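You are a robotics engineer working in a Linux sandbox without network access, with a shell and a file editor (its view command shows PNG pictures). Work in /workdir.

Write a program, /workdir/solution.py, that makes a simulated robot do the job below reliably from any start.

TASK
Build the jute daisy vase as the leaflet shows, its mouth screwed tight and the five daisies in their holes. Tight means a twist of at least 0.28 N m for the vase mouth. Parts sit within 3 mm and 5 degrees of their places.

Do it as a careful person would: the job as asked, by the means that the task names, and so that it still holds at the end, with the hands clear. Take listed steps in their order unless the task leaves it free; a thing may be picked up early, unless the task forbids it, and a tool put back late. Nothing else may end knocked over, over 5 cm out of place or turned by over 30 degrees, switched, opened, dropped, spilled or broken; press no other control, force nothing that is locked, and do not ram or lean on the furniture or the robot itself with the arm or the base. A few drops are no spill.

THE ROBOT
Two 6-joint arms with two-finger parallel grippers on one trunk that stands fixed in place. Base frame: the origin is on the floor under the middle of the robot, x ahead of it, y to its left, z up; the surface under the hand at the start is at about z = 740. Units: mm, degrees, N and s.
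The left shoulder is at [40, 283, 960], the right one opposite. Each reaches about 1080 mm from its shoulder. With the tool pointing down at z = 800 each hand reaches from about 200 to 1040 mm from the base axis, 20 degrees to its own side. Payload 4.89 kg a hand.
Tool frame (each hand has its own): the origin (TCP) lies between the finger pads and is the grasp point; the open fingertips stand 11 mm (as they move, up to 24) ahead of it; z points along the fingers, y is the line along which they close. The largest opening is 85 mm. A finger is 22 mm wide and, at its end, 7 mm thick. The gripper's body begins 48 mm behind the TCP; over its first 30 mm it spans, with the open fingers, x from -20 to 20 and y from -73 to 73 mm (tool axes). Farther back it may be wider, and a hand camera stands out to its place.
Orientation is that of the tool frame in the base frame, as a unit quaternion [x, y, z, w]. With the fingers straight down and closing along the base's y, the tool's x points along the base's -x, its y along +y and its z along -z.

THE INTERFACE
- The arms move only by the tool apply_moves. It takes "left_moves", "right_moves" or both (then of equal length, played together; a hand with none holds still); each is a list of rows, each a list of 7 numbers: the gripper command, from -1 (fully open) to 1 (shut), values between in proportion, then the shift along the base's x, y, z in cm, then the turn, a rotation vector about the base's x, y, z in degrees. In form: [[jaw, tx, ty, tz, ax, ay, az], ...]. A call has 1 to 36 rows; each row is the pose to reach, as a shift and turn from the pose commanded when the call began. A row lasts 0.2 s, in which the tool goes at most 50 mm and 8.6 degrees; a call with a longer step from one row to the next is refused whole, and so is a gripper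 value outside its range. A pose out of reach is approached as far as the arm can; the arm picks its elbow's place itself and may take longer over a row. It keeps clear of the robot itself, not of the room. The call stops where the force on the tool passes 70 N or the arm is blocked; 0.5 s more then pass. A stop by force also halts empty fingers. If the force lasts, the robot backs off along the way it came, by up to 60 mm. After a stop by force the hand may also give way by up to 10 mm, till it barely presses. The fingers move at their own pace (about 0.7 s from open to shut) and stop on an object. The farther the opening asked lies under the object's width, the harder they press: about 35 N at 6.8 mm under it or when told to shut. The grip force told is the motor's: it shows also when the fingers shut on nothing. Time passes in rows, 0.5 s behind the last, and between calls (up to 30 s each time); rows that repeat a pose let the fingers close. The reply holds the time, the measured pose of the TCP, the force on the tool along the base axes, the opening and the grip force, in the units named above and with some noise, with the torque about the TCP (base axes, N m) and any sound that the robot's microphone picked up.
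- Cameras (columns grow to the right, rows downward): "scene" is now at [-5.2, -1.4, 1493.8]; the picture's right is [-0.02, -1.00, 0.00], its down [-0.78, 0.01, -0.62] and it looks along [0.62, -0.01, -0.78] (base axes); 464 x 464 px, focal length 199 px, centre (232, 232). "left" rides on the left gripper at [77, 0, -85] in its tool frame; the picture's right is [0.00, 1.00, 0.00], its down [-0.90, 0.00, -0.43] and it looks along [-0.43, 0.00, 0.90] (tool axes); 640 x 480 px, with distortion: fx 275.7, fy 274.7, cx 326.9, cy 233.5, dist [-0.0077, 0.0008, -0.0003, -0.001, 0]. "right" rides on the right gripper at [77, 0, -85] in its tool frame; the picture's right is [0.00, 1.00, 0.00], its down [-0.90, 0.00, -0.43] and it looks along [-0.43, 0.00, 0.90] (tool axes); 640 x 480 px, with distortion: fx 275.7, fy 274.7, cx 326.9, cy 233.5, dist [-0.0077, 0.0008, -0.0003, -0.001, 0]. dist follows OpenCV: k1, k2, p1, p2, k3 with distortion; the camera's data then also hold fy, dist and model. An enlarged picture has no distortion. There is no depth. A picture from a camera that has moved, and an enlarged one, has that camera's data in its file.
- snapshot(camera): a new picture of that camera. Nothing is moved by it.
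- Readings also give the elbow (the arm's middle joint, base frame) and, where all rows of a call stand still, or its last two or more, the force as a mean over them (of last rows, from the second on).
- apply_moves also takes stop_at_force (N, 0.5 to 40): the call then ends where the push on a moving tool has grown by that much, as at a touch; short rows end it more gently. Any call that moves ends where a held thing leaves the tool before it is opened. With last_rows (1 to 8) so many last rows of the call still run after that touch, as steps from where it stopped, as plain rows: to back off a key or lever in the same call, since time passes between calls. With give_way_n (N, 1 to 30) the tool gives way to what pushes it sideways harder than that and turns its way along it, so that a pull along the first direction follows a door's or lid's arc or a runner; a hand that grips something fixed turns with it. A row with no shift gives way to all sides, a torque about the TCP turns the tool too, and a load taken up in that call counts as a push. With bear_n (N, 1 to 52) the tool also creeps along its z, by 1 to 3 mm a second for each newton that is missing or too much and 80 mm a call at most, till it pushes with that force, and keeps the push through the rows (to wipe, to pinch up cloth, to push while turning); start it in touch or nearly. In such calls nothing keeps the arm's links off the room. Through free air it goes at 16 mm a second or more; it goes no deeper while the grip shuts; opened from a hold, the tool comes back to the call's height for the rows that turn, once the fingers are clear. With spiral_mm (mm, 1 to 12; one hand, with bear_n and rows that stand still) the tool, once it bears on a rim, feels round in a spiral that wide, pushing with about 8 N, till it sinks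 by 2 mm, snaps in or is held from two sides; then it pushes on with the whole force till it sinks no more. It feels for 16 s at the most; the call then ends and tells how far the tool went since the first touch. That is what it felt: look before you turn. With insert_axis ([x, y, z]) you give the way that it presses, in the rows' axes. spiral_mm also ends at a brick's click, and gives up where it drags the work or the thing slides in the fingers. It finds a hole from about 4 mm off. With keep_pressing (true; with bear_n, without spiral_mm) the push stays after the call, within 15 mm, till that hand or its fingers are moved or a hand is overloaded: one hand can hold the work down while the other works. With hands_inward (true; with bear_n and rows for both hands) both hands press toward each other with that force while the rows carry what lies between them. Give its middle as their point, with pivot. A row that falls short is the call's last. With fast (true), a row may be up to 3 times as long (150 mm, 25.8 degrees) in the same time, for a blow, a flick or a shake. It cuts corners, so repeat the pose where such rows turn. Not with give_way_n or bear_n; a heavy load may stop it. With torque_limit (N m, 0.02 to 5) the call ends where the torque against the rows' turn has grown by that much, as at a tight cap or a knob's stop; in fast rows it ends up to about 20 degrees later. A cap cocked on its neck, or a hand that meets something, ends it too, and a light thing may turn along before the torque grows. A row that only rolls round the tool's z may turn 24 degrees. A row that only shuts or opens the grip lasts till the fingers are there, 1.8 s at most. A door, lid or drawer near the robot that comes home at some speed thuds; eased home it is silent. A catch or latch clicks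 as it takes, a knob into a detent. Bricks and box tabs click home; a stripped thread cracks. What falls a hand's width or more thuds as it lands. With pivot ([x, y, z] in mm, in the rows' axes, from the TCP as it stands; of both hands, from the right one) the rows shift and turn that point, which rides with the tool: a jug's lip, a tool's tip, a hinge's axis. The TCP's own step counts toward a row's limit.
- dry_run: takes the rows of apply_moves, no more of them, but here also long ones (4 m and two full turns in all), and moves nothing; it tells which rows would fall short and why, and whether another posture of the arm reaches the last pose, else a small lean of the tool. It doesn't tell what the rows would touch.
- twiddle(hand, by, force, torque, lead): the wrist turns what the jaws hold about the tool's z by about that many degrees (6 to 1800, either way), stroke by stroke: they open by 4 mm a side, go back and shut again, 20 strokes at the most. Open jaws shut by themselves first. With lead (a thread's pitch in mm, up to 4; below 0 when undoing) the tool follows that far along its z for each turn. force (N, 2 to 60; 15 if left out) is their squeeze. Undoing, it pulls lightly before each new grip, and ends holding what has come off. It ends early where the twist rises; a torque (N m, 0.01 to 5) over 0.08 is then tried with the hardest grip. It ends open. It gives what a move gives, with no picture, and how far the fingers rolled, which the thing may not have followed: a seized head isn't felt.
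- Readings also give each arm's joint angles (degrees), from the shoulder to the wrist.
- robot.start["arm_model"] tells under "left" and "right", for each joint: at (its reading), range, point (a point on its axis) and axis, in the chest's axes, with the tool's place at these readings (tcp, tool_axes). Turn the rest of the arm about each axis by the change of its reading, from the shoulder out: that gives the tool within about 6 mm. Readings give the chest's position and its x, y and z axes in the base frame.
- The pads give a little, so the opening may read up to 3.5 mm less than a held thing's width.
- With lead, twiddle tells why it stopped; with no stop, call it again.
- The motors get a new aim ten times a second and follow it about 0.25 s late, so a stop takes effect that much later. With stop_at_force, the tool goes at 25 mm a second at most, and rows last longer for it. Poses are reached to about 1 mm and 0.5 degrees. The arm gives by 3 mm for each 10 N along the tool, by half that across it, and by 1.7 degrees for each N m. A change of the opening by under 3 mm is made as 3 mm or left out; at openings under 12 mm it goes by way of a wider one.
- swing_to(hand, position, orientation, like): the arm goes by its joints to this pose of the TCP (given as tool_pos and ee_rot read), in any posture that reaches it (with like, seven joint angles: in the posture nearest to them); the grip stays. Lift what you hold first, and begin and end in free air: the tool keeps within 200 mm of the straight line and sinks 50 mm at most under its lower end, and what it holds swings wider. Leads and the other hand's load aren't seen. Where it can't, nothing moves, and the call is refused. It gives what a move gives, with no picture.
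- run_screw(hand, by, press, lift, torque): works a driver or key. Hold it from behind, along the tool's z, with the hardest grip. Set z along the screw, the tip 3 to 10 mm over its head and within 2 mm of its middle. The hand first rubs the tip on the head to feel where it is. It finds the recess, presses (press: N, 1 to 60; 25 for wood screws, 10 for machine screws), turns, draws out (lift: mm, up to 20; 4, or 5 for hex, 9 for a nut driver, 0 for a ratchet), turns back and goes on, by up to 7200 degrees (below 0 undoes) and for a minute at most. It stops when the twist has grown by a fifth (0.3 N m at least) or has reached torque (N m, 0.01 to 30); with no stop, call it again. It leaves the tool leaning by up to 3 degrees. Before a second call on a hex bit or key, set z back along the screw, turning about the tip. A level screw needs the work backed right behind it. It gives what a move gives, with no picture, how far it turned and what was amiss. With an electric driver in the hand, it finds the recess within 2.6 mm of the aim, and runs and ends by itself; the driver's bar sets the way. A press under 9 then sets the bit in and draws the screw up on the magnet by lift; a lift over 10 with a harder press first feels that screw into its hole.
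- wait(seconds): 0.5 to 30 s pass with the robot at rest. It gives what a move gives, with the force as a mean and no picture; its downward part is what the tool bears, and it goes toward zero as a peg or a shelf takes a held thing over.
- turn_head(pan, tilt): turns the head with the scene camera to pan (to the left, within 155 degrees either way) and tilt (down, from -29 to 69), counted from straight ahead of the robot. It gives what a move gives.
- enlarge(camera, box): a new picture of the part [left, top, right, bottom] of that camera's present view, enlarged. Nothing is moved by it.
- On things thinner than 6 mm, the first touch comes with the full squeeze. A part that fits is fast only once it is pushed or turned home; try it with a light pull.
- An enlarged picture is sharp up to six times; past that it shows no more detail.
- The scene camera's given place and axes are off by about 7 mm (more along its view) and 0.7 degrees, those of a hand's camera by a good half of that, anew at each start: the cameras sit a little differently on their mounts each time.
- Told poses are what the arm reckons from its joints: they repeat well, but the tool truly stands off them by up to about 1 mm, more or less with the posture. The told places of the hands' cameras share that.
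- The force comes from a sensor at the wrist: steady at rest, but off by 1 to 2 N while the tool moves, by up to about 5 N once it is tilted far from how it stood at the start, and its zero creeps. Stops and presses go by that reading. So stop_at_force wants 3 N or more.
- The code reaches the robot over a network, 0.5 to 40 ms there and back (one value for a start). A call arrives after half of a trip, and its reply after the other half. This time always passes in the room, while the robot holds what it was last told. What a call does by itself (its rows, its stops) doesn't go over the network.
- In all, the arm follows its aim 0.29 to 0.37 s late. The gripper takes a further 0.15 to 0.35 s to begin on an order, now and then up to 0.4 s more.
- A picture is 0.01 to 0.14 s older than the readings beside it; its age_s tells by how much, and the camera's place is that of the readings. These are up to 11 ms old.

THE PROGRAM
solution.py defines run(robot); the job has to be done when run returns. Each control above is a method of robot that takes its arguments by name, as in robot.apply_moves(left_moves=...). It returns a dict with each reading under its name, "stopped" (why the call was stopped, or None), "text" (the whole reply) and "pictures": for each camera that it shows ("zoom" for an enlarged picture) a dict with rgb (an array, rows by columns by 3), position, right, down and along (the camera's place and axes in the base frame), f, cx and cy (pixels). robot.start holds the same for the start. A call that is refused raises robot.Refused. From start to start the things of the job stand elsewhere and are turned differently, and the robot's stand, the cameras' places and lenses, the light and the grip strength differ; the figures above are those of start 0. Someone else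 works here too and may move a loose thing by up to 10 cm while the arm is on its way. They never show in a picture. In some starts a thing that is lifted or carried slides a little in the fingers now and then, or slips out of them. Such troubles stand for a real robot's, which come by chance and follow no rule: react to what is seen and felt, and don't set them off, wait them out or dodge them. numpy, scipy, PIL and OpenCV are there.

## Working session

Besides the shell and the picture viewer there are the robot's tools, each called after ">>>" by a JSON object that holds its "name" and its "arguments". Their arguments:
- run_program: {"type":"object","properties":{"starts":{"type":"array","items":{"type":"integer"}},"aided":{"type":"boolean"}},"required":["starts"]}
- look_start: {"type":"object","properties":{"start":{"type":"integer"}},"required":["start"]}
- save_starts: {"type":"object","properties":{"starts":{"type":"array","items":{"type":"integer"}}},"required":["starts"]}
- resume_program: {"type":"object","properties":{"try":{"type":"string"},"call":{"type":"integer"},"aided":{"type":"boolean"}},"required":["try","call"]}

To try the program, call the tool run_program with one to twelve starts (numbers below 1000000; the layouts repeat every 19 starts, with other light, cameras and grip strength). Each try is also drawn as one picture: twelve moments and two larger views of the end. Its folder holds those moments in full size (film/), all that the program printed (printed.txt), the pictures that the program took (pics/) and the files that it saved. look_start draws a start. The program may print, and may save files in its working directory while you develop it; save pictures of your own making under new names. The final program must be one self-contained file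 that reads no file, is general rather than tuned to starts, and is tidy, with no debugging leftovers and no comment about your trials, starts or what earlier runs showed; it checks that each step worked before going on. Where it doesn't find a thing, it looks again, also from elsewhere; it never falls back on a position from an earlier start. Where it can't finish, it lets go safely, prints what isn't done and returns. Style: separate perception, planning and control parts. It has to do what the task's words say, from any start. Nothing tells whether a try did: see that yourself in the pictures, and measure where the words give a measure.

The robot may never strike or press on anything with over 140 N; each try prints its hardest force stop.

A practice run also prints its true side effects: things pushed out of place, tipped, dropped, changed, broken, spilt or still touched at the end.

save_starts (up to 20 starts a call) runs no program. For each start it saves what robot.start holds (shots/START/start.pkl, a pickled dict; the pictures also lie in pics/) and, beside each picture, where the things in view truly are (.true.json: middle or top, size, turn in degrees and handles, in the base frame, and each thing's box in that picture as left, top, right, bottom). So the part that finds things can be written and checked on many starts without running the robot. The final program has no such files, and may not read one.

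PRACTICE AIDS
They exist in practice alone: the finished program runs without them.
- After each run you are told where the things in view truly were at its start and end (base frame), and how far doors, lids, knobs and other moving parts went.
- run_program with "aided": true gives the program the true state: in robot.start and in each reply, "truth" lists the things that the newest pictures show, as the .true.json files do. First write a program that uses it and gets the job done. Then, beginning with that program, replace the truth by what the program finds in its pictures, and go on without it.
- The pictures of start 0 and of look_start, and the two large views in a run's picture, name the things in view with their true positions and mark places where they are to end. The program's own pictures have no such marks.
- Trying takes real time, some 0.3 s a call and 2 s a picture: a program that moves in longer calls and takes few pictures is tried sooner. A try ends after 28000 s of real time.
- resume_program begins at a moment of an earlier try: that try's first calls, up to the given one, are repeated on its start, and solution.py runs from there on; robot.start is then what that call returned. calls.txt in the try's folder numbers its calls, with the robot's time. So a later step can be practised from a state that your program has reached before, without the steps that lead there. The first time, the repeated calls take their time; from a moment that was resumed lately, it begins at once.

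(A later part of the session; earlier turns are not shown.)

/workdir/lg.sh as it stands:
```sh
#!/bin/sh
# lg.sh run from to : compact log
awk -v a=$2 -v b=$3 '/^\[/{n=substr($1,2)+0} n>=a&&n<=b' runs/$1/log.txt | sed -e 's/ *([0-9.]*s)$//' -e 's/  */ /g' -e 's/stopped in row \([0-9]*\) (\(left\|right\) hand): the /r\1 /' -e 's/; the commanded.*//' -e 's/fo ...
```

>>> {"name": "run_program", "arguments": {"starts": [0,14,2,7,3,4], "aided": true}}

```text
start 0: the program ran to its end; ended at 1465 s after 848 calls; force stops 0; side effects: none; picture: runs/026_start0/film.png
truly, at the start (base frame, mm): green wound ring middle [570.0, 66.0, 758.0], turned -9.0 degrees; cream wound ring middle [702.0, 185.0, 758.0], turned 89.0 degrees; red wound ring middle [595.0, 287.0, 758.0], turned -134.0 degrees; beige wound ring middle [769.0, 263.0, 758.0], turned -133.0 degrees; purple wound ring middle [750.0, 343.0, 758.0], turned -89.0 degrees; five-hole stem block middle [570.0, -192.0, 762.0], turned -164.0 degrees; short twine daisy middle [743.0, -329.0, 749.0], turned 133.0 degrees; short twine daisy middle [771.0, 28.0, 764.0], turned -154.0 degrees; middling twine daisy middle [764.0, -63.0, 788.0], turned -104.0 degrees; middling twine daisy middle [697.0, -205.0, 758.0], turned 3.0 degrees; tall twine daisy middle [729.0, -146.0, 803.0], turned -90.0 degrees; vase mouth middle [579.0, -42.0, 764.0], turned 10.0 degrees; vase foot middle [675.0, 55.0, 812.0], turned -90.0 degrees; project board middle [675.0, 55.0, 756.0], turned -90.0 degrees; light switch rocker middle [1085.0, -470.0, 1193.0], turned to 7.0 degrees (shut -7.0, open 7.0)
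truly, at the end (base frame, mm): green wound ring middle [674.0, 55.0, 774.0], turned -21.0 degrees; cream wound ring middle [675.0, 55.0, 793.0], turned 72.0 degrees; red wound ring middle [675.0, 56.0, 812.0], turned -159.0 degrees; beige wound ring middle [675.0, 56.0, 831.0], turned -158.0 degrees; purple wound ring middle [675.0, 56.0, 850.0], turned -113.0 degrees; five-hole stem block middle [674.0, 55.0, 889.0], turned -179.0 degrees; short twine daisy middle [675.0, 35.0, 908.0], turned 79.0 degrees; short twine daisy middle [675.0, 75.0, 908.0], turned 125.0 degrees; middling twine daisy middle [656.0, 53.0, 919.0], turned -34.0 degrees; middling twine daisy middle [693.0, 54.0, 919.0], turned -28.0 degrees; tall twine daisy middle [675.0, 53.0, 931.0], turned -165.0 degrees; vase mouth middle [675.0, 55.0, 875.0], turned -52.0 degrees
truly, parts that move: light switch rocker turns from -7 (shut) to 7 (open) degrees: 7 at the start, 7 to 7 on the way, 7 at the end
[196] The mouth is tight: it bore 1.08 N m.
[247] short red daisy: it can't be made out in the fingers; looking again.
[299] short red daisy: it sits askew in the fingers; looking again.
[393] short red daisy: it can't be made out in the fingers; looking again.
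[527] middling white daisy: it is not where it was; looking again.
[581] middling white daisy: it can't be made out in the fingers; looking again.
[661] tall pink daisy: it can't be made out in the fingers; looking again.
[721] tall pink daisy: it can't be made out in the fingers; looking again.
[778] tall pink daisy: it can't be made out in the fingers; looking again.
[847] The vase is built.

start 14: the program ran to its end; ended at 1028 s after 569 calls; force stops 0; side effects: none; picture: runs/026_start14/film.png
truly, at the start (base frame, mm): green wound ring middle [681.0, 135.0, 758.0], turned -155.0 degrees; cream wound ring middle [819.0, 86.0, 758.0], turned -101.0 degrees; red wound ring middle [694.0, 255.0, 758.0], turned 145.0 degrees; beige wound ring middle [825.0, -16.0, 758.0], turned 8.0 degrees; purple wound ring middle [801.0, 258.0, 758.0], turned -23.0 degrees; five-hole stem block middle [629.0, -146.0, 762.0], turned -115.0 degrees; short twine daisy middle [725.0, -350.0, 763.0], turned -147.0 degrees; short twine daisy middle [779.0, -149.0, 780.0], turned -90.0 degrees; middling twine daisy middle [723.0, -140.0, 758.0], turned -39.0 degrees; middling twine daisy middle [830.0, -379.0, 753.0], turned -13.0 degrees; tall twine daisy middle [779.0, -245.0, 803.0], turned -90.0 degrees; vase mouth middle [635.0, -34.0, 764.0], turned -84.0 degrees; vase foot middle [725.0, -45.0, 812.0], turned -90.0 degrees
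truly, at the end (base frame, mm): green wound ring middle [724.0, -44.0, 774.0], turned -170.0 degrees; cream wound ring middle [726.0, -45.0, 793.0], turned -121.0 degrees; red wound ring middle [725.0, -45.0, 812.0], turned 115.0 degrees; beige wound ring middle [725.0, -44.0, 831.0], turned -1.0 degrees; purple wound ring middle [726.0, -45.0, 850.0], turned -56.0 degrees; five-hole stem block middle [725.0, -45.0, 889.0], turned -90.0 degrees; short twine daisy middle [559.0, -45.0, 749.0], turned 115.0 degrees; short twine daisy middle [724.0, -64.0, 908.0], turned 170.0 degrees; middling twine daisy middle [721.0, -139.0, 758.0], turned -39.0 degrees; middling twine daisy middle [833.0, -379.0, 752.0], turned -13.0 degrees; tall twine daisy middle [778.0, -245.0, 802.0], turned -90.0 degrees; vase mouth middle [725.0, -45.0, 875.0], turned -145.0 degrees
[29] green ring: it has been moved; looking again.
[230] The mouth is tight: it bore 0.85 N m.
[297] short red daisy: it sits askew in the fingers; looking again.
[346] short red daisy: it sits askew in the fingers; looking again.
[395] short red daisy: it sits askew in the fingers; looking again.
[444] short red daisy: it sits askew in the fingers; looking again.
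[493] short red daisy: it sits askew in the fingers; looking again.
[542] short red daisy: it sits askew in the fingers; looking again.
[567] short red daisy: it is not where it was; looking again.
[567] Stopped, as the short red daisy could not be built in. Not built in: short red daisy, middling white daisy, middling white daisy, tall pink daisy.

start 2: the program ran to its end; ended at 1022 s after 575 calls; force stops 0; side effects: none; picture: runs/026_start2/film.png
truly, at the start (base frame, mm): green wound ring middle [674.0, 236.0, 758.0], turned -16.0 degrees; cream wound ring middle [875.0, 95.0, 758.0], turned 83.0 degrees; red wound ring middle [747.0, 358.0, 758.0], turned -23.0 degrees; beige wound ring middle [775.0, 245.0, 758.0], turned -170.0 degrees; purple wound ring middle [725.0, 165.0, 758.0], turned -90.0 degrees; five-hole stem block middle [675.0, 88.0, 762.0], turned 49.0 degrees; short twine daisy middle [732.0, -45.0, 764.0], turned 26.0 degrees; short twine daisy middle [860.0, 172.0, 764.0], turned 151.0 degrees; middling twine daisy middle [770.0, -122.0, 758.0], turned -169.0 degrees; middling twine daisy middle [863.0, -312.0, 753.0], turned 166.0 degrees; tall twine daisy middle [921.0, -127.0, 752.0], turned -36.0 degrees; vase mouth middle [794.0, -285.0, 761.0], turned -2.0 degrees; vase foot middle [775.0, 55.0, 812.0], turned -90.0 degrees; project board middle [775.0, 55.0, 756.0], turned -90.0 degrees
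truly, at the end (base frame, mm): green wound ring middle [776.0, 55.0, 774.0], turned -30.0 degrees; cream wound ring middle [776.0, 55.0, 793.0], turned 76.0 degrees; red wound ring middle [776.0, 55.0, 812.0], turned -50.0 degrees; beige wound ring middle [776.0, 55.0, 831.0], turned 169.0 degrees; purple wound ring middle [775.0, 55.0, 850.0], turned -112.0 degrees; five-hole stem block middle [775.0, 55.0, 889.0], turned 0.0 degrees; short twine daisy middle [775.0, 74.0, 908.0], turned 170.0 degrees; short twine daisy middle [609.0, 53.0, 749.0], turned 52.0 degrees; middling twine daisy middle [770.0, -122.0, 758.0], turned -169.0 degrees; middling twine daisy middle [882.0, -323.0, 749.0], turned -44.0 degrees; tall twine daisy middle [921.0, -127.0, 752.0], turned -36.0 degrees; vase mouth middle [775.0, 55.0, 875.0], turned -23.0 degrees
[210] The mouth is tight: it bore 0.82 N m.
[276] short red daisy: it sits askew in the fingers; looking again.
[325] short red daisy: it sits askew in the fingers; looking again.
[374] short red daisy: it sits askew in the fingers; looking again.
[423] short red daisy: it sits askew in the fingers; looking again.
[472] short red daisy: it sits askew in the fingers; looking again.
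[521] short red daisy: it sits askew in the fingers; looking again.
[570] short red daisy: it sits askew in the fingers; looking again.
[570] Stopped, as the short red daisy could not be built in. Not built in: short red daisy, middling white daisy, middling white daisy, tall pink daisy.

start 7: the program ran to its end; ended at 1494 s after 907 calls; force stops 0; side effects: none; picture: runs/026_start7/film.png
truly, at the start (base frame, mm): green wound ring middle [678.0, 147.0, 758.0], turned 21.0 degrees; cream wound ring middle [756.0, 94.0, 758.0], turned -4.0 degrees; red wound ring middle [734.0, 319.0, 758.0], turned -132.0 degrees; beige wound ring middle [789.0, 184.0, 758.0], turned -172.0 degrees; purple wound ring middle [632.0, 64.0, 758.0], turned 2.0 degrees; five-hole stem block middle [641.0, -215.0, 762.0], turned 116.0 degrees; short twine daisy middle [837.0, -407.0, 768.0], turned -25.0 degrees; short twine daisy middle [825.0, 35.0, 755.0], turned -121.0 degrees; middling twine daisy middle [811.0, -95.0, 758.0], turned 162.0 degrees; middling twine daisy middle [845.0, -275.0, 753.0], turned 37.0 degrees; tall twine daisy middle [755.0, -212.0, 774.0], turned -107.0 degrees; vase mouth middle [642.0, -113.0, 764.0], turned -113.0 degrees; vase foot middle [725.0, 5.0, 812.0], turned -90.0 degrees; project board middle [725.0, 5.0, 756.0], turned -90.0 degrees
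truly, at the end (base frame, mm): green wound ring middle [725.0, 5.0, 774.0], turned 7.0 degrees; cream wound ring middle [725.0, 5.0, 793.0], turned -21.0 degrees; red wound ring middle [725.0, 6.0, 812.0], turned -159.0 degrees; beige wound ring middle [725.0, 6.0, 831.0], turned 168.0 degrees; purple wound ring middle [725.0, 6.0, 850.0], turned -12.0 degrees; five-hole stem block middle [723.0, 7.0, 902.0], turned 37.0 degrees; short twine daisy middle [718.0, -20.0, 905.0], turned -143.0 degrees; short twine daisy middle [749.0, 3.0, 909.0], turned -148.0 degrees; middling twine daisy middle [553.0, 2.0, 749.0], turned -118.0 degrees; middling twine daisy middle [746.0, -20.0, 895.0], turned -161.0 degrees; tall twine daisy middle [754.0, -213.0, 774.0], turned -103.0 degrees; vase mouth middle [725.0, 5.0, 875.0], turned -174.0 degrees
[205] The mouth is tight: it bore 0.74 N m.
[257] short red daisy: it can't be made out in the fingers; looking again.
[373] short red daisy: it does not go in; looking again.
[467] short red daisy: it can't be made out in the fingers; looking again.
[568] middling white daisy: it does not sit in its place; looking again.
[592] middling white daisy: there is no free way; looking again.
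[648] middling white daisy: it can't be made out in the fingers; looking again.
[707] middling white daisy: it can't be made out in the fingers; looking again.
[709] middling white daisy: it slipped out of the fingers; looking again.
[762] middling white daisy: it can't be made out in the fingers; looking again.
[832] middling white daisy: it can't be made out in the fingers; looking again.
[902] middling white daisy: it sits askew in the fingers; looking again.
[902] Stopped, as the middling white daisy could not be built in. Not built in: middling white daisy, middling white daisy, tall pink daisy.

start 3: the program ran to its end; ended at 919 s after 537 calls; force stops 0; side effects: none; picture: runs/026_start3/film.png
truly, at the start (base frame, mm): green wound ring middle [524.0, 130.0, 758.0], turned 74.0 degrees; cream wound ring middle [608.0, -154.0, 758.0], turned 27.0 degrees; red wound ring middle [633.0, 239.0, 758.0], turned -136.0 degrees; beige wound ring middle [665.0, 155.0, 758.0], turned -90.0 degrees; purple wound ring middle [718.0, 228.0, 758.0], turned 87.0 degrees; five-hole stem block middle [616.0, -281.0, 762.0], turned -68.0 degrees; short twine daisy middle [543.0, -238.0, 764.0], turned 95.0 degrees; short twine daisy middle [768.0, -18.0, 749.0], turned -85.0 degrees; middling twine daisy middle [767.0, -90.0, 779.0], turned -102.0 degrees; middling twine daisy middle [709.0, -398.0, 749.0], turned 72.0 degrees; tall twine daisy middle [729.0, -94.0, 761.0], turned -171.0 degrees; vase mouth middle [619.0, -433.0, 755.0], turned -71.0 degrees; vase foot middle [625.0, -45.0, 812.0], turned -90.0 degrees; project board middle [625.0, -45.0, 756.0], turned -90.0 degrees
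truly, at the end (base frame, mm): green wound ring middle [625.0, -45.0, 774.0], turned 43.0 degrees; cream wound ring middle [625.0, -45.0, 793.0], turned 33.0 degrees; red wound ring middle [626.0, -45.0, 812.0], turned -178.0 degrees; beige wound ring middle [625.0, -45.0, 831.0], turned -118.0 degrees; purple wound ring middle [625.0, -45.0, 850.0], turned 56.0 degrees; five-hole stem block middle [625.0, -46.0, 889.0], turned -1.0 degrees; short twine daisy middle [625.0, -26.0, 908.0], turned 170.0 degrees; short twine daisy middle [625.0, -64.0, 908.0], turned 31.0 degrees; middling twine daisy middle [607.0, -46.0, 919.0], turned 40.0 degrees; middling twine daisy middle [642.0, -44.0, 919.0], turned -171.0 degrees; tall twine daisy middle [729.0, -94.0, 761.0], turned -171.0 degrees; vase mouth middle [625.0, -45.0, 875.0], turned -94.0 degrees
[208] The mouth is tight: it bore 0.79 N m.
[224] stem block: it slipped out of the fingers; looking again.
[360] middling white daisy: there is no free way; looking again.
[407] middling white daisy: it slipped out of the fingers; looking again.
[479] tall pink daisy: there is no free way; looking again.
[497] tall pink daisy: there is no free way; looking again.
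[517] tall pink daisy: there is no free way; looking again.
[535] tall pink daisy: there is no free way; looking again.
[535] Stopped, as the tall pink daisy could not be built in. Not built in: tall pink daisy.

start 4: the program ran to its end; ended at 932 s after 513 calls; force stops 0; side effects: none; picture: runs/026_start4/film.png
truly, at the start (base frame, mm): green wound ring middle [660.0, 381.0, 758.0], turned -33.0 degrees; cream wound ring middle [720.0, 201.0, 758.0], turned 122.0 degrees; red wound ring middle [547.0, 319.0, 758.0], turned -69.0 degrees; beige wound ring middle [665.0, 305.0, 758.0], turned -90.0 degrees; purple wound ring middle [538.0, 172.0, 758.0], turned -121.0 degrees; five-hole stem block middle [617.0, -251.0, 757.0], turned -102.0 degrees; short twine daisy middle [737.0, -193.0, 754.0], turned 127.0 degrees; short twine daisy middle [771.0, 221.0, 768.0], turned -101.0 degrees; middling twine daisy middle [759.0, 28.0, 753.0], turned -137.0 degrees; middling twine daisy middle [698.0, -280.0, 749.0], turned -85.0 degrees; tall twine daisy middle [623.0, -18.0, 761.0], turned 19.0 degrees; vase mouth middle [555.0, 1.0, 764.0], turned 115.0 degrees; vase foot middle [625.0, 105.0, 812.0], turned -90.0 degrees; project board middle [625.0, 105.0, 756.0], turned -90.0 degrees; vase leaflet middle [907.0, 67.0, 873.0], turned -95.0 degrees
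truly, at the end (base frame, mm): green wound ring middle [626.0, 104.0, 774.0], turned -78.0 degrees; cream wound ring middle [625.0, 104.0, 793.0], turned 105.0 degrees; red wound ring middle [625.0, 105.0, 812.0], turned -97.0 degrees; beige wound ring middle [624.0, 105.0, 831.0], turned -123.0 degrees; purple wound ring middle [626.0, 105.0, 850.0], turned -138.0 degrees; five-hole stem block middle [625.0, 105.0, 889.0], turned -91.0 degrees; short twine daisy middle [625.0, 125.0, 908.0], turned 102.0 degrees; short twine daisy middle [625.0, 87.0, 908.0], turned -168.0 degrees; middling twine daisy middle [759.0, 28.0, 753.0], turned -137.0 degrees; middling twine daisy middle [698.0, -280.0, 749.0], turned -85.0 degrees; tall twine daisy middle [622.0, -18.0, 761.0], turned 19.0 degrees; vase mouth middle [625.0, 105.0, 875.0], turned 42.0 degrees
[30] green ring: it has been moved; looking again.
[246] The mouth is tight: it bore 0.78 N m.
[328] short red daisy: it sits askew in the fingers; looking again.
[380] middling white daisy: there is no free way; looking again.
[399] middling white daisy: there is no free way; looking again.
[418] middling white daisy: there is no free way; looking again.
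[437] middling white daisy: there is no free way; looking again.
[456] middling white daisy: there is no free way; looking again.
[475] middling white daisy: there is no free way; looking again.
[494] middling white daisy: there is no free way; looking again.
[512] Stopped, as the middling white daisy could not be built in. Not built in: middling white daisy, middling white daisy, tall pink daisy.
```

```bash
cd /workdir; ./lg.sh 026_start0 212 470 170 | grep -v '^ [a-z]* [a-z]* \(daisy\|ring\|block\) at' | grep -v 'block_offset\|is_there\|feel False\|find_parts\|STEP' | head -70
```

```text
[212 391] fit_base left vase mouth shift [0.05 -0.1 0.] score 0.92
[212 391] fit_held stem block at [709.62 7.36 917.44] tilt 0.2 score 0.99 err [0.62 0.36 -0.56] tt 0 yaw -180.0 slid [0.21 0.88 0.61] turned [0.05 -0.31 0.08]
[220 399] fit_built stem block at [675.31 55.55 888.72] tilt 0.6 score 0.95 err [0.31 0.55 -0.28] tt 0 yaw -180.0 off [-0.16 -0.05 -0.28]
[220 399] plan_move short red daisy side -1 builds True slant 60 lean 15 w 29.0 cost 1.2
[220 399] plan_move short red daisy side 1 builds True slant 80 lean 24 w 29.0 cost 6.8
[225 407] refit short red daisy at [766.48 -329.01 756.23] tilt 72.6 score 0.78 err [0.6 1.08 0.07] tt 75 yaw 133.0 moved 2.4
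[225 407] plan_move short red daisy side -1 builds True slant 60 lean 13 w 29.0 cost 0.9
[231 416] grip True gap 23.3 of 29.0 squeeze 9.1
[235 424] fit_held_daisy short red daisy at [675.16 78.52 963.51] tilt 4.8 score 0.79 err [0.06 1.53 1.59] tt 3 yaw -103.0 slid [-1.77 -0.64 2.6] turned [-0.07 4.97 0.19]
[239 427] fit_held_daisy short red daisy at [675.61 72.63 958.61] tilt 3.3 score 0.76 err [0.49 -0.01 0.64] tt 2 yaw -103.0 slid [1.73 -0.07 -1.41] turned [-0.05 -3.28 0.
[245 434] stop: r4 force
[245 434] feel True left [-0.1 0.31 1.91] F [-1.1 -0.2 -0.1] gap 23.3 sq 9.4
[247 434] fit_held_daisy short red daisy at [674.67 74.67 931.66] tilt 4.6 score 0.35 err [0.87 1.6 -0.26] tt 1 yaw -103.0 slid [1.03 0.39 0.] turned [0.19 -4.05 -0.33]
[247 434] PRINT short red daisy: it can't be made out in the fingers; looking again.
[250 444] stop: r5 force
[250 444] feel True left [0.91 0.54 3.78] F [0. 0.1 1.] gap 23.3 sq 9.8
[269 475] plan_move short red daisy side 1 builds True slant 80 lean 23 w 29.0 cost 6.7
[273 484] refit short red daisy at [761.66 49.28 763.06] tilt 89.5 score 0.72 err [1.13 -0.31 -1.15] tt 90 yaw -154.0 moved 1.9
[273 484] plan_move short red daisy side 1 builds True slant 80 lean 22 w 29.0 cost 7.4
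[279 494] grip True gap 23.3 of 29.0 squeeze 8.6
[285 507] fit_held_daisy short red daisy at [675.43 37.82 964.04] tilt 1.7 score 0.67 err [0.7 1.17 0.05] tt 0 yaw -12.0 slid [-0.12 0.49 -1.34] turned [-0.02 -1.34 0.11]
[289 509] fit_held_daisy short red daisy at [675.62 36.5 958.98] tilt 0.3 score 0.60 err [0.7 1.39 -0.02] tt 2 yaw -12.0 slid [0.02 0.03 -0.2] turned [0. -0.28 -0.01]
[295 516] stop: r4 force
[295 516] feel True left [-0.29 -0.71 1.46] F [1.2 -0.7 -0.1] gap 23.3 sq 9.3
[297 516] fit_held_daisy short red daisy at [675.93 33.96 937.31] tilt 32.1 score 0.50 err [-3.87 10.76 8.97] tt 2 yaw -12.0 slid [-5.61 0.13 0.74] turned [-0.13 32.05 -0
[299 519] PRINT short red daisy: it sits askew in the fingers; looking again.
[301 525] stop: r3 force
[301 525] feel True left [1.06 -0.12 25.51] F [1.1 0.5 -0.3] gap 23.3 sq 8.2
[337 594] plan_move short red daisy side 1 builds True slant 60 lean 17 w 29.0 cost 1.4
[337 594] plan_move short red daisy side 1 builds True slant 60 lean 16 w 29.0 cost 1.1
[341 603] refit short red daisy at [527.98 67.76 756.61] tilt 71.9 score 0.74 err [-0.84 -0.54 0.15] tt 75 yaw 172.0 moved 2.6
[341 603] plan_move short red daisy side 1 builds True slant 60 lean 12 w 29.0 cost 0.8
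[347 611] grip True gap 23.3 of 29.0 squeeze 9.5
[351 620] fit_held_daisy short red daisy at [675.64 35.36 961.98] tilt 4.7 score 0.74 err [0.78 2.4 -0.94] tt 0 yaw 79.0 slid [0.76 0.2 1.05] turned [-0.03 -4.52 0.07]
[355 622] fit_held_daisy short red daisy at [675.67 35.13 959.51] tilt 1.6 score 0.66 err [0.83 1.77 -0.48] tt 5 yaw 79.0 slid [-0.68 -0.15 1.08] turned [-0.07 1.52 0.08]
[363 628] fit_held_daisy short red daisy at [675.25 34.12 931.75] tilt 0.2 score 0.65 err [0.31 -0.84 -0.25] tt 3 yaw 79.0 slid [-1.6 0.27 1.72] turned [-0.13 0.13 0.2]
[367 632] fit_built short red daisy at [675.36 33.91 932.34] tilt 3.4 score 0.69 err [0.26 0.34 0.38] tt 3 yaw 79.0 off [-0.08 -2.44 -0.16]
[367 632] plan_move short red daisy side 1 builds True slant 60 lean 17 w 29.0 cost 1.1
[371 638] refit short red daisy at [499.28 19.98 754.88] tilt 74.7 score 0.78 err [0.52 0.82 -0.44] tt 75 yaw -169.0 moved 4.7
[371 638] plan_move short red daisy side 1 builds True slant 60 lean 15 w 29.0 cost 1.1
[377 647] grip True gap 23.3 of 29.0 squeeze 11.3
[381 654] fit_held_daisy short red daisy at [675.89 75.48 999.49] tilt 0.8 score 0.84 err [0.2 0.6 0.49] tt 1 yaw 121.0 slid [0.24 0.97 -0.5] turned [-0.37 0.45 0.63]
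[385 657] fit_held_daisy short red daisy at [675.22 74.5 960.1] tilt 0.6 score 0.67 err [0.44 0.63 0.1] tt 0 yaw 121.0 slid [-0.45 -0.08 -0.25] turned [-0.19 0.37 0.32]
[391 664] stop: r4 force
[391 664] feel True left [-0.14 -0.19 2.17] F [0.9 -1.1 -0.5] gap 23.3 sq 11.3
[393 664] fit_held_daisy short red daisy at [674.28 83.67 933.61] tilt 26.6 score 0.32 err [-1.45 20.38 4.14] tt 0 yaw 121.0 slid [3.68 -0.35 -8.42] turned [-0.28 26.55 -
[393 664] PRINT short red daisy: it can't be made out in the fingers; looking again.
[432 742] plan_move short red daisy side 1 builds True slant 60 lean 17 w 29.0 cost 1.1
[436 753] refit short red daisy at [527.85 40.24 754.21] tilt 73.9 score 0.79 err [0.21 0.31 -1.46] tt 75 yaw -142.0 moved 1.5
[436 753] plan_move short red daisy side 1 builds True slant 60 lean 14 w 29.0 cost 1.1
[442 762] grip True gap 22.8 of 29.0 squeeze 9.7
[446 768] fit_held_daisy short red daisy at [676.11 75.46 998.4] tilt 2.0 score 0.83 err [0.13 0.29 0.41] tt 2 yaw 124.0 slid [0.38 0.77 -1.31] turned [0.02 2.04 -0.04]
[450 772] fit_held_daisy short red daisy at [674.89 74.55 959.41] tilt 1.0 score 0.68 err [-0.1 0.12 0.42] tt 0 yaw 124.0 slid [0.09 -0.03 0.05] turned [0. -1.18 -0.01]
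[456 779] stop: r5 force
[456 779] feel True left [0.23 -0.32 1.32] F [0.2 -1.2 -0.2] gap 22.8 sq 10.1
[458 779] fit_held_daisy short red daisy at [675.3 74.67 931.47] tilt 0.7 score 0.46 err [0.3 0.39 -0.52] tt 1 yaw 124.0 slid [0.46 -0.09 -0.05] turned [0.01 -0.57 -0.01]
[462 782] fit_built short red daisy at [675.35 75.04 932.86] tilt 2.5 score 0.52 err [-0.68 0.95 0.88] tt 0 yaw 124.0 off [0.17 0.29 0.36]
[462 782] plan_move middling white daisy side 1 builds False slant 90 lean 22 w 9.0 cost 3.3
[462 782] plan_move middling white daisy side 1 builds False slant -130 lean 50 w 4.6 cost 4.9
[466 795] refit middling white daisy at [700.65 -238.4 762.22] tilt 82.0 score 0.76 err [-0.13 0.06 -0.66] tt 80 yaw 3.0 moved 1.2
[466 795] plan_move middling white daisy side 1 builds False slant 90 lean 21 w 9.0 cost 3.3
```

```bash
cd /workdir && cat > dl.sh <<'EOF'
#!/bin/sh
./lg.sh $1 $2 $3 ${4:-165} | grep -v '^ [a-z]* [a-z]* \(daisy\|ring\|block\|mouth\) at' | grep -v 'block_offset\|is_there\|feel False\|find_parts\|STEP\|stop: r[0-9]* force' | sed -e 's/short red daisy/SH/;s/middling white daisy/MI/;s/tall pink daisy/TA/;s/fit_held_daisy/fhd/;s/plan_move/pm/;s/ yaw [-0-9.]*//'
EOF
chmod +x dl.sh; echo 14; ./dl.sh 026_start14 250 350; echo 2; ./dl.sh 026_start2 228 330; echo 4;  ./dl.sh 026_start4 300 400
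```

```text
14
[250 451] feel True left [-0.25 -0.32 1.77] F [-0.7 0.6 1.2] gap 50.4 sq 23.8
[254 454] fit_built stem block at [724.98 -46.08 888.15] tilt 0.2 score 0.84 err [-0.02 -1.08 -0.85] tt 0 off [0.14 -0.79 -0.85]
[254 454] pm SH side -1 builds True slant 70 lean 22 w 29.0 cost 2.5
[254 454] pm SH side 1 builds True slant 40 lean 35 w 29.0 cost 1.5
[258 462] refit SH at [780.87 -150.03 802.25] tilt 2.9 score 0.78 err [-0.35 -0.12 -0.71] tt 0 moved 0.9
[258 462] pm SH side 1 builds True slant 40 lean 37 w 29.0 cost 1.6
[264 471] grip True gap 23.6 of 29.0 squeeze 7.3
[269 479] fhd SH at [724.5 -66.11 964.52] tilt 1.5 score 0.73 err [-0.18 -0.66 -0.47] tt 3 slid [-1.11 -0.21 -0.08] turned [-0.53 -
[273 482] fhd SH at [724.93 -65.19 959.13] tilt 0.4 score 0.74 err [-0.01 -1.05 0.13] tt 2 slid [-0.44 0.15 -0.05] turned [0.14 0.1
[279 488] feel True left [0.06 0.02 1.4] F [-4. -4.7 2.6] gap 23.6 sq 7.8
[281 488] fhd SH at [724.83 -64.68 929.61] tilt 1.3 score 0.66 err [0.26 -0.99 -2.39] tt 2 slid [1.81 -0.15 1.42] turned [-0.75 -0.
[285 492] fit_built SH at [723.34 -64.17 931.87] tilt 1.4 score 0.77 err [-0.08 -0.29 -0.12] tt 3 off [-1.59 1.11 -0.63]
[285 492] pm SH side -1 builds True slant 70 lean 22 w 29.0 cost 2.5
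[290 504] refit SH at [712.34 -330.99 763.71] tilt 89.3 score 0.74 err [1.58 -1. -0.57] tt 90 moved 1.6
[290 504] pm SH side -1 builds True slant 70 lean 19 w 29.0 cost 2.2
[296 513] grip True gap 23.6 of 29.0 squeeze 8.0
[297 515] PRINT SH: it sits askew in the fingers; looking again.
[335 587] pm SH side -1 builds True slant 60 lean 16 w 29.0 cost 1.2
[339 598] refit SH at [579.09 -33.34 755.88] tilt 73.4 score 0.80 err [0.47 -1.34 0.03] tt 75 moved 1.8
[339 598] pm SH side -1 builds True slant 60 lean 13 w 29.0 cost 0.9
[345 607] grip True gap 23.2 of 29.0 squeeze 8.5
[346 608] PRINT SH: it sits askew in the fingers; looking again.
2
[234 403] fit_built stem block at [774.42 54.02 889.] tilt 0.5 score 0.69 err [-0.58 -0.98 -0.] tt 0 off [-0.63 -0.55 -0.]
[234 403] pm SH side 1 builds True slant 70 lean 21 w 29.0 cost 2.6
[234 403] pm SH side -1 builds True slant 70 lean 20 w 29.0 cost 2.2
[238 408] refit SH at [741.99 -67.23 764.51] tilt 89.3 score 0.81 err [-0.45 -0.62 0.22] tt 90 moved 1.5
[238 408] pm SH side -1 builds True slant 70 lean 19 w 29.0 cost 1.9
[244 417] grip True gap 22.3 of 29.0 squeeze 10.2
[248 427] fhd SH at [772.79 73.77 964.08] tilt 0.9 score 0.78 err [-1.23 -0.84 0.08] tt 0 slid [-0.54 1.45 -0.33] turned [0.01 -0.8
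[252 429] fhd SH at [773.99 73.16 959.16] tilt 0.1 score 0.83 err [-1.02 -0.88 0.16] tt 1 slid [0.22 0.08 -0.33] turned [0.06 0.01 
[258 436] feel True left [0.11 0.15 1.79] F [3.1 2.1 5.7] gap 22.3 sq 10.3
[260 436] fhd SH at [774.22 74.18 932.56] tilt 0.5 score 0.55 err [-0.86 -0.64 0.56] tt 1 slid [-0.4 0.23 0.67] turned [0.06 -0.07 
[264 439] fit_built SH at [774.62 73.19 931.82] tilt 2.9 score 0.66 err [-1.14 0.14 -0.15] tt 0 off [0.24 -0.03 -0.68]
[264 439] pm SH side 1 builds True slant 70 lean 21 w 29.0 cost 2.6
[269 449] refit SH at [871.81 192.05 763.36] tilt 89.1 score 0.78 err [0.02 -0.85 -1.01] tt 90 moved 0.5
[269 449] pm SH side 1 builds True slant 70 lean 19 w 29.0 cost 2.4
[275 458] grip True gap 22.9 of 29.0 squeeze 10.2
[276 459] PRINT SH: it sits askew in the fingers; looking again.
[314 534] pm SH side 1 builds True slant 60 lean 16 w 29.0 cost 1.2
[318 544] refit SH at [628.83 46.59 755.45] tilt 72.6 score 0.83 err [-0.69 -0.23 -0.72] tt 75 moved 1.9
[318 544] pm SH side 1 builds True slant 60 lean 13 w 29.0 cost 1.0
[324 553] grip True gap 22.9 of 29.0 squeeze 9.9
[325 554] PRINT SH: it sits askew in the fingers; looking again.
4
[301 508] fit_built SH at [625.62 126.27 932.83] tilt 2.6 score 0.65 err [0.5 0.2 0.85] tt 3 off [0.41 2.24 0.33]
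[301 508] pm SH side 1 builds False slant -140 lean 40 w 4.6 cost 3.9
[306 519] refit SH at [770.31 221.74 744.29] tilt 179.4 score 0.82 err [-0.5 0.57 0.29] tt 180 moved 1.3
[306 519] pm SH side 1 builds False slant -140 lean 39 w 4.6 cost 3.9
[312 527] grip True gap 3.6 of 4.6 squeeze 32.4
[317 542] pm SH side 1 builds True slant 60 lean 16 w 29.0 cost 0.8
[321 550] refit SH at [460.97 129.85 754.86] tilt 75.2 score 0.75 err [-0.97 -0.16 -0.29] tt 75 moved 7.3
[321 550] pm SH side 1 builds True slant 60 lean 15 w 29.0 cost 1.3
[327 558] grip True gap 22.8 of 29.0 squeeze 9.0
[328 560] PRINT SH: it sits askew in the fingers; looking again.
[349 597] pm SH side -1 builds True slant 60 lean 16 w 29.0 cost 1.3
[353 609] refit SH at [479.35 90.74 755.24] tilt 74.8 score 0.77 err [0.45 0.59 -0.06] tt 75 moved 1.8
[353 609] pm SH side -1 builds True slant 60 lean 15 w 29.0 cost 1.1
[359 617] grip True gap 22.8 of 29.0 squeeze 9.6
[363 625] fhd SH at [623.84 84.49 998.73] tilt 1.2 score 0.82 err [0.5 -0.13 -0.27] tt 1 slid [0.22 1.01 -0.6] turned [-0.3 -1.24 
[367 629] fhd SH at [624.87 86.03 960.72] tilt 1.4 score 0.75 err [0.31 -0.32 0.72] tt 2 slid [-1.12 -0.04 -0.19] turned [0.49 0.8
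[373 635] feel True left [0.04 0.34 2.17] F [-0.6 0.2 -1.5] gap 22.8 sq 10.2
[375 635] fhd SH at [623.78 86.43 930.83] tilt 4.1 score 0.45 err [-1.36 -1.29 -1.1] tt 1 slid [1.37 1.44 1.34] turned [-0.21 4.13
[379 638] fit_built SH at [626.26 87.22 932.63] tilt 2.3 score 0.64 err [0.67 -0.56 0.65] tt 2 off [1.06 1.59 0.13]
[379 638] pm MI side -1 builds True slant 80 lean 21 w 29.0 cost 5.6
[379 638] pm MI side 1 builds True slant 60 lean 21 w 29.0 cost 2.8
[380 643] PRINT MI: there is no free way; looking again.
[398 673] pm MI side -1 builds True slant 80 lean 21 w 29.0 cost 5.8
[398 673] pm MI side 1 builds True slant 60 lean 21 w 29.0 cost 2.7
[399 685] PRINT MI: there is no free way; looking again.
```

```bash
cd /workdir && echo 7; ./dl.sh 026_start7 225 600 | head -90; echo 3; ./dl.sh 026_start3 215 500 | head -70
```

```text
7
[230 449] fit_built stem block at [724.4 4.47 888.81] tilt 0.5 score 0.92 err [-0.6 -0.53 -0.19] tt 0 off [-0.19 0.03 -0.19]
[230 449] pm SH side -1 builds False slant -130 lean 50 w 4.6 cost 3.9
[230 449] pm SH side -1 builds True slant 70 lean 9 w 29.0 cost 4.4
[234 459] refit SH at [802.94 35.62 763.43] tilt 69.5 score 0.79 err [0.4 -0.44 0.04] tt 69 moved 1.3
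[234 459] pm SH side -1 builds True slant 70 lean 9 w 29.0 cost 4.3
[240 469] grip True gap 23.4 of 29.0 squeeze 8.1
[245 478] fhd SH at [723.84 23.24 964.23] tilt 1.6 score 0.84 err [-1.25 -0.08 0.24] tt 1 slid [-0.47 0.47 -1.01] turned [-0.02 -1.
[249 480] fhd SH at [724.17 23.24 959.05] tilt 0.4 score 0.83 err [-0.68 -0.68 0.05] tt 1 slid [0.26 0.09 -0.24] turned [-0.01 -0.2
[255 487] feel True left [0.13 0.15 1.59] F [0.7 0.2 2.1] gap 23.4 sq 8.7
[257 487] fhd SH at [724.35 25.23 932.73] tilt 0.4 score 0.33 err [-0.75 0.1 0.73] tt 1 slid [-1.11 0.04 1.07] turned [-0.07 0.33 0
[257 487] PRINT SH: it can't be made out in the fingers; looking again.
[279 527] pm SH side -1 builds False slant -130 lean 50 w 4.6 cost 3.9
[284 545] refit SH at [836.31 -407.73 744.55] tilt 179.1 score 0.81 err [-0.33 -0.76 0.55] tt 180 moved 0.6
[284 545] pm SH side -1 builds False slant -130 lean 49 w 4.6 cost 3.9
[290 554] grip True gap 3.8 of 4.6 squeeze 18.2
[293 564] feel True left [0.68 0.74 22.79] F [0.7 -0.7 1.8] gap 3.5 sq 18.1
[295 567] pm SH side 1 builds True slant 60 lean 16 w 29.0 cost 0.7
[300 578] refit SH at [540.8 -19.21 758.96] tilt 86.1 score 0.51 err [1.93 -0.19 -4.65] tt 107 moved 0.6
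[300 578] pm SH side 1 builds True slant 60 lean 26 w 29.0 cost 1.2
[306 587] grip True gap 24.1 of 29.0 squeeze 9.2
[310 594] fhd SH at [723.64 -12.28 971.96] tilt 8.7 score 0.64 err [-0.18 0.86 7.24] tt 22 slid [-5.96 0.06 -6.55] turned [1.73 7.5
[313 596] fhd SH at [724.41 -15.63 956.48] tilt 3.5 score 0.59 err [-1.13 1.75 -0.48] tt 14 slid [5.98 -0.39 3.75] turned [0.45 3.4
[316 597] fhd SH at [724.57 -15.05 964.63] tilt 1.1 score 0.74 err [-1.51 2.42 0.63] tt 10 slid [-1.25 0.05 0.13] turned [0.14 1.39
[320 600] fhd SH at [724.53 -15.49 959.53] tilt 0.4 score 0.68 err [-1.35 1.39 0.53] tt 9 slid [-0.04 0.09 0.4] turned [-0.03 -0.26
[326 606] feel True left [-0.18 0.15 13.26] F [-0.5 1.3 -3.8] gap 24.1 sq 9.3
[331 610] fhd SH at [724.59 -14.83 963.14] tilt 1.5 score 0.73 err [-0.42 1.54 0.15] tt 8 slid [0.56 0.3 0.66] turned [-0.06 -1.1 -
[335 612] fhd SH at [724.67 -15.46 960.94] tilt 0.5 score 0.73 err [-0.33 0.72 0.94] tt 9 slid [-1.51 -0.06 -0.17] turned [0.02 0.4
[339 616] feel True left [0.18 -0.96 1.91] F [-0.3 -0.1 -2.6] gap 24.1 sq 9.4
[344 620] fhd SH at [724.58 -14.25 963.53] tilt 1.8 score 0.72 err [-1.21 1.47 0.55] tt 11 slid [0.6 0.01 -0.35] turned [-0.07 1.39
[348 622] fhd SH at [724.03 -15.19 958.36] tilt 0.3 score 0.71 err [-0.91 1.71 0.36] tt 9 slid [0.85 -0.1 0.3] turned [-0.03 -0.14 
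[354 629] feel True left [-0.28 -0.14 12.89] F [-0.5 0.7 -4.3] gap 24.1 sq 9.3
[359 633] fhd SH at [724.43 -13.81 963.63] tilt 1.8 score 0.73 err [-1.27 2.49 -0.36] tt 7 slid [0.3 -0.47 -0.35] turned [-0.19 -1.
[363 635] fhd SH at [724.68 -17.1 959.54] tilt 2.5 score 0.73 err [-1.44 0.96 -0.44] tt 9 slid [-0.66 0.34 1.74] turned [0.09 2.29 
[371 641] fhd SH at [724.23 -13.95 932.2] tilt 29.4 score 0.50 err [-2.04 14.77 3.29] tt 5 slid [-0.04 -0.04 -0.55] turned [1.87 29
[373 644] PRINT SH: it does not go in; looking again.
[411 718] pm SH side 1 builds True slant 70 lean 21 w 29.0 cost 2.4
[411 718] pm SH side 1 builds True slant 50 lean 26 w 29.0 cost 2.6
[415 730] refit SH at [580.57 -11.16 753.58] tilt 89.5 score 0.81 err [-0.43 0.09 -0.64] tt 90 moved 0.2
[415 730] pm SH side 1 builds True slant 70 lean 19 w 29.0 cost 2.3
[421 739] grip True gap 23.4 of 29.0 squeeze 7.1
[425 746] fhd SH at [724.59 -14.91 958.92] tilt 1.2 score 0.79 err [-0.25 0.6 -0.07] tt 1 slid [4.28 0.24 1.85] turned [-0.06 -1.26
[429 749] fhd SH at [724.81 -13.93 959.4] tilt 1.4 score 0.77 err [-0.2 0.47 -0.59] tt 0 slid [0.64 0.24 -0.66] turned [-0.05 -1.38
[437 755] fhd SH at [724.36 -15.1 931.29] tilt 3.3 score 0.68 err [0.13 -1.45 -0.67] tt 2 slid [-0.38 0.13 0.66] turned [0.26 -3.15
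[441 758] fit_built SH at [724.83 -17.04 931.75] tilt 0.7 score 0.67 err [-0.46 -1.07 -0.24] tt 3 off [0.37 -2.32 -0.75]
[441 758] pm SH side 1 builds True slant 60 lean 16 w 29.0 cost 1.3
[445 766] refit SH at [565.36 31.19 754.27] tilt 74.2 score 0.81 err [-0.79 -0.24 -1.27] tt 75 moved 1.4
[445 766] pm SH side 1 builds True slant 60 lean 14 w 29.0 cost 1.2
[451 775] grip True gap 23.1 of 29.0 squeeze 8.3
[455 782] fhd SH at [723.84 24.88 999.26] tilt 0.5 score 0.84 err [-0.09 0.09 -0.74] tt 1 slid [-0.56 -0. -0.88] turned [-0.16 0.6
[459 786] fhd SH at [723.8 23.95 959.9] tilt 0.4 score 0.76 err [-0.06 0.03 -0.1] tt 0 slid [-0.18 0.06 -0.49] turned [-0.06 0.13 
[467 792] fhd SH at [724.1 26.48 931.47] tilt 4.6 score 0.36 err [0.44 1.58 -0.45] tt 0 slid [1.63 0.1 -2.34] turned [0.06 -4.1 -0
[467 792] PRINT SH: it can't be made out in the fingers; looking again.
[506 871] pm SH side 1 builds True slant 60 lean 17 w 29.0 cost 1.3
[510 880] refit SH at [577.74 -8.33 753.85] tilt 75.4 score 0.79 err [0.37 -0.19 -1.22] tt 75 moved 0.1
[510 880] pm SH side 1 builds True slant 60 lean 15 w 29.0 cost 1.3
[516 889] grip True gap 23.1 of 29.0 squeeze 8.2
[520 896] fhd SH at [724.42 25.99 998.44] tilt 1.3 score 0.84 err [-0.5 0.47 -0.55] tt 0 slid [1.29 0.38 -1.71] turned [-0.09 -1.7
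[524 899] fhd SH at [724.28 22.91 959.89] tilt 1.6 score 0.76 err [0.22 0.56 -0.1] tt 2 slid [-0.8 0.05 0.15] turned [0.06 1.45 -0
[530 906] feel True left [0.07 -0.34 1.51] F [-0.3 0.2 -1.8] gap 23.1 sq 7.7
[532 906] fhd SH at [724.01 23.17 930.81] tilt 2.7 score 0.49 err [-0.93 1.29 -1.16] tt 0 slid [1. -0.38 0.72] turned [-0.2 2.76 0
[536 910] fit_built SH at [724.6 23.41 931.85] tilt 2.7 score 0.61 err [-0.1 1.31 -0.12] tt 0 off [0.25 -0.27 -0.65]
[536 910] pm MI side -1 builds True slant 70 lean 19 w 29.0 cost 2.4
[536 910] pm MI side 1 builds True slant 70 lean 11 w 29.0 cost 2.8
[541 919] refit MI at [866.03 -302.16 755.05] tilt 87.3 score 0.83 err [-0.09 -0.3 0.41] tt 87 moved 0.7
[541 919] pm MI side -1 builds True slant 70 lean 17 w 29.0 cost 2.3
[547 928] grip True gap 23.1 of 29.0 squeeze 6.6
[552 939] fhd MI at [743.45 5.32 1019.8] tilt 0.2 score 0.89 err [-0.65 0.28 -0.2] tt 1 slid [0.11 0.06 0.82] turned [-0.06 -0
[556 943] fhd MI at [744.22 4.65 981.82] tilt 0.2 score 0.83 err [0.07 0.7 0.82] tt 1 slid [-0.13 -0.26 0.02] turned [-0.03 -0
[562 950] feel True left [-0. -0.37 2.] F [0.2 0.9 2.6] gap 23.1 sq 7.3
[564 950] fhd MI at [742.7 2.51 954.24] tilt 1.1 score 0.71 err [-1.07 -0.86 0.24] tt 0 slid [0.89 0.63 -1.54] turned [0.06 -0
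[568 953] fit_built MI at [747.49 -0.34 954.23] tilt 5.5 score 0.67 err [-0.49 0.36 0.39] tt 5 off [3.89 -4.86 -0.27]
[568 953] PRINT MI: it does not sit in its place; looking again.
[575 960] fit_built MI at [747.61 -0.11 953.18] tilt 4.1 score 0.60 err [0.05 -0.12 -0.73] tt 5 off [4. -4.63 -1.32]
[592 989] pm MI side 1 builds True slant 70 lean 10 w 29.0 cost 2.8
[592 989] PRINT MI: there is no free way; looking again.
3
[215 381] refit stem block at [616.37 -281.5 761.36] tilt 0.2 score 0.97 err [0.37 -0.5 -0.64] tt 0 moved 0.2
[215 381] pm stem block side -1 builds True slant 0 lean 0 w 50.3 cost 0.1
[221 390] grip True gap 50.4 of 50.3 squeeze 22.3
[223 394] stop: r10 held thing left the tool
[223 394] >> heard: thud
[224 396] PRINT stem block: it slipped out of the fingers; looking again.
[231 400] fit_built stem block at [624.95 -46.11 888.31] tilt 2.3 score 0.16 err [3.95 192.89 126.31] tt 0 off [0.57 -0.15 -0.69]
[231 400] fit_caught stem block at [627.85 -46.13 881.12] tilt 17.2 score 0.35 err [6.85 192.87 119.12] tt 0
 stem block at [621.56 -239.88 761.78] tilt 1.0 score 0.88 err [0.56 -0.88 -0.22] tt 0
[248 430] pm stem block side -1 builds True slant 0 lean 1 w 50.3 cost 0.1
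[253 451] refit stem block at [621.23 -239.91 761.47] tilt 0.2 score 0.97 err [0.23 -0.91 -0.53] tt 0 moved 0.5
[253 451] pm stem block side -1 builds True slant 0 lean 0 w 50.3 cost 0.1
[259 460] grip True gap 50.4 of 50.3 squeeze 21.3
[262 466] fit_base right vase mouth shift [0.97 0.28 0.] score 0.81
[262 466] fit_held stem block at [652.34 6.02 918.04] tilt 0.3 score 1.00 err [0.34 0.02 -0.96] tt 1 slid [0.36 -0.32 -0.37] turned [0.1 0.14 0.05]
[266 472] feel True left [0.03 -0.09 1.74] F [0.1 0.3 0.4] gap 50.4 sq 21.1
[270 474] fit_built stem block at [625.16 -46.81 889.] tilt 0.8 score 0.98 err [0.16 -1.81 -0.] tt 0 off [-0.19 -1.13 -0.]
[270 474] pm SH side -1 builds True slant 80 lean 4 w 29.0 cost 3.4
[270 474] pm SH side -1 builds True slant 70 lean 20 w 29.0 cost 1.8
[274 479] refit SH at [566.46 -236.38 764.21] tilt 89.0 score 0.75 err [-0.44 -0.44 -0.2] tt 90 moved 0.9
[274 479] pm SH side -1 builds True slant 70 lean 19 w 29.0 cost 1.7
[280 487] grip True gap 23.5 of 29.0 squeeze 8.4
[284 496] fhd SH at [625.89 -28.22 962.69] tilt 1.0 score 0.78 err [-0.26 -0.82 -0.3] tt 1 slid [1.09 -0.7 -0.59] turned [-0.05 -0.
[288 498] fhd SH at [625.11 -27.99 959.43] tilt 0.6 score 0.80 err [0.23 -1.77 -0.56] tt 2 slid [0.04 -0.11 -0.56] turned [0.07 -0.
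[294 505] feel True left [0.25 0.55 1.48] F [-2.3 1.3 1.8] gap 23.5 sq 8.6
[296 505] fhd SH at [625.3 -29.28 934.21] tilt 1.1 score 0.49 err [0.41 -3.75 2.22] tt 2 slid [-1.27 0.02 -2.89] turned [0.17 1.13 
[300 508] fit_built SH at [625.11 -25.82 932.45] tilt 1.3 score 0.66 err [-0.08 -0.35 0.46] tt 2 off [-0.1 1.78 -0.05]
[300 508] pm SH side -1 builds True slant 80 lean 4 w 29.0 cost 3.4
[304 516] refit SH at [790.42 -24.29 754.87] tilt 74.9 score 0.82 err [0.16 0.13 -0.4] tt 75 moved 1.0
[304 516] pm SH side -1 builds True slant 80 lean 5 w 29.0 cost 3.2
[310 525] grip True gap 23.5 of 29.0 squeeze 8.6
[314 533] fhd SH at [624.98 -67.18 998.63] tilt 0.6 score 0.77 err [-0.1 -1.42 -0.37] tt 0 slid [0.35 -0.28 -1.55] turned [0.02 0.95
[318 537] fhd SH at [624.91 -66.06 959.8] tilt 0.3 score 0.73 err [-0.07 -1.17 0.8] tt 0 slid [-0.48 -0.21 -0.26] turned [0. 0.12 0.
[324 544] feel True left [0.34 0.14 1.96] F [-2.4 1.1 2.2] gap 23.5 sq 8.3
[326 544] fhd SH at [625.06 -66.44 932.66] tilt 0.4 score 0.50 err [-0.79 -2.39 0.66] tt 1 slid [0.01 0.1 -0.71] turned [0.06 0.08 -
[330 546] fit_built SH at [625.75 -65.78 933.16] tilt 1.7 score 0.60 err [-0.74 -2.3 1.18] tt 0 off [0.64 0.23 0.66]
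[330 546] pm MI side -1 builds True slant 70 lean 10 w 29.0 cost 1.5
[330 546] pm MI side -1 builds False slant -140 lean 41 w 4.6 cost 4.2
[334 556] refit MI at [740.96 -411.81 754.31] tilt 79.9 score 0.82 err [0.49 -0.28 -0.8] tt 80 moved 0.6
[334 556] pm MI side -1 builds True slant 70 lean 10 w 29.0 cost 1.5
[340 564] grip True gap 23.1 of 29.0 squeeze 7.3
[344 574] fhd MI at [644.08 -48.43 1020.22] tilt 1.0 score 0.79 err [0.02 -2.02 0.22] tt 0 slid [1.12 -0.11 -1.33] turned [0.
[348 577] fhd MI at [644.11 -47.91 981.07] tilt 2.0 score 0.78 err [-0.03 -1.72 -0.91] tt 1 slid [0.9 0.3 -1.08] turned [-0.0
[356 584] fhd MI at [644.43 -47.26 952.65] tilt 1.3 score 0.77 err [-0.63 -1.47 -1.34] tt 1 slid [0.83 0.05 0.05] turned [-0.
[360 587] fit_built MI at [640.87 -45.08 954.06] tilt 3.4 score 0.69 err [-0.12 -0.56 0.12] tt 4 off [-3.49 1.77 -0.44]
[360 587] pm MI side -1 builds False slant -140 lean 41 w 4.6 cost 4.2
[360 587] PRINT MI: there is no free way; looking again.
[378 619] pm MI side -1 builds False slant -140 lean 41 w 4.6 cost 4.3
[383 636] refit MI at [768.1 -90.46 744.04] tilt 179.3 score 0.76 err [1.18 -0.07 0.04] tt 180 moved 0.3
[383 636] pm MI side -1 builds False slant -140 lean 40 w 4.6 cost 4.2
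[389 646] grip True gap 3.5 of 4.6 squeeze 20.6
[394 660] pm MI side -1 builds True slant 50 lean 30 w 29.0 cost 1.3
[398 669] refit MI at [462.04 -82.29 754.68] tilt 79.8 score 0.74 err [-0.2 -0.24 -0.53] tt 80 moved 8.8
[398 669] pm MI side -1 builds True slant 60 lean 20 w 29.0 cost 1.6
[404 678] grip True gap 23.1 of 29.0 squeeze 8.2
[406 682] stop: r11 held thing left the tool
[406 682] >> heard: thud
[407 683] PRINT MI: it slipped out of the fingers; looking again.
[414 688] fit_built MI at [604.54 -48.15 955.58] tilt 2.0 score 0.00 err [-37.26 -3.14 1.6] tt 4 off [-1.42 -1.39 1.08]
[431 716] pm MI side 1 builds False slant -130 lean 50 w 4.6 cost 3.9
[435 732] refit MI at [548.59 -65.71 753.22] tilt 179.5 score 0.82 err [-0.12 0.15 0.21] tt 180 moved 0.8
[435 732] pm MI side 1 builds False slant -130 lean 50 w 4.6 cost 3.9
[441 741] grip True gap 3.5 of 4.6 squeeze 20.4
[446 752] pm MI side -1 builds True slant 50 lean 30 w 29.0 cost 1.1
[451 765] refit MI at [454.06 -9.35 755.37] tilt 78.6 score 0.75 err [0.2 -0.66 -0.57] tt 80 moved 4.5
[451 765] pm MI side -1 builds True slant 60 lean 19 w 29.0 cost 1.3
[457 773] grip True gap 23.1 of 29.0 squeeze 8.0
[461 778] fhd MI at [606.22 -47.79 1042.48] tilt 0.5 score 0.70 err [-0.05 -0.86 -0.52] tt 1 slid [0.42 -0.56 -0.06] turned [-0
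[465 783] fhd MI at [605.38 -46.88 982.05] tilt 0.7 score 0.72 err [-0.29 -1.16 0.05] tt 1 slid [-0.29 0.24 -0.41] turned [0.29
[473 789] fhd MI at [606.27 -47.29 952.85] tilt 0.5 score 0.67 err [-0.02 -1.26 -1.15] tt 1 slid [0.83 -1.13 0.47] turned [-0.1
```

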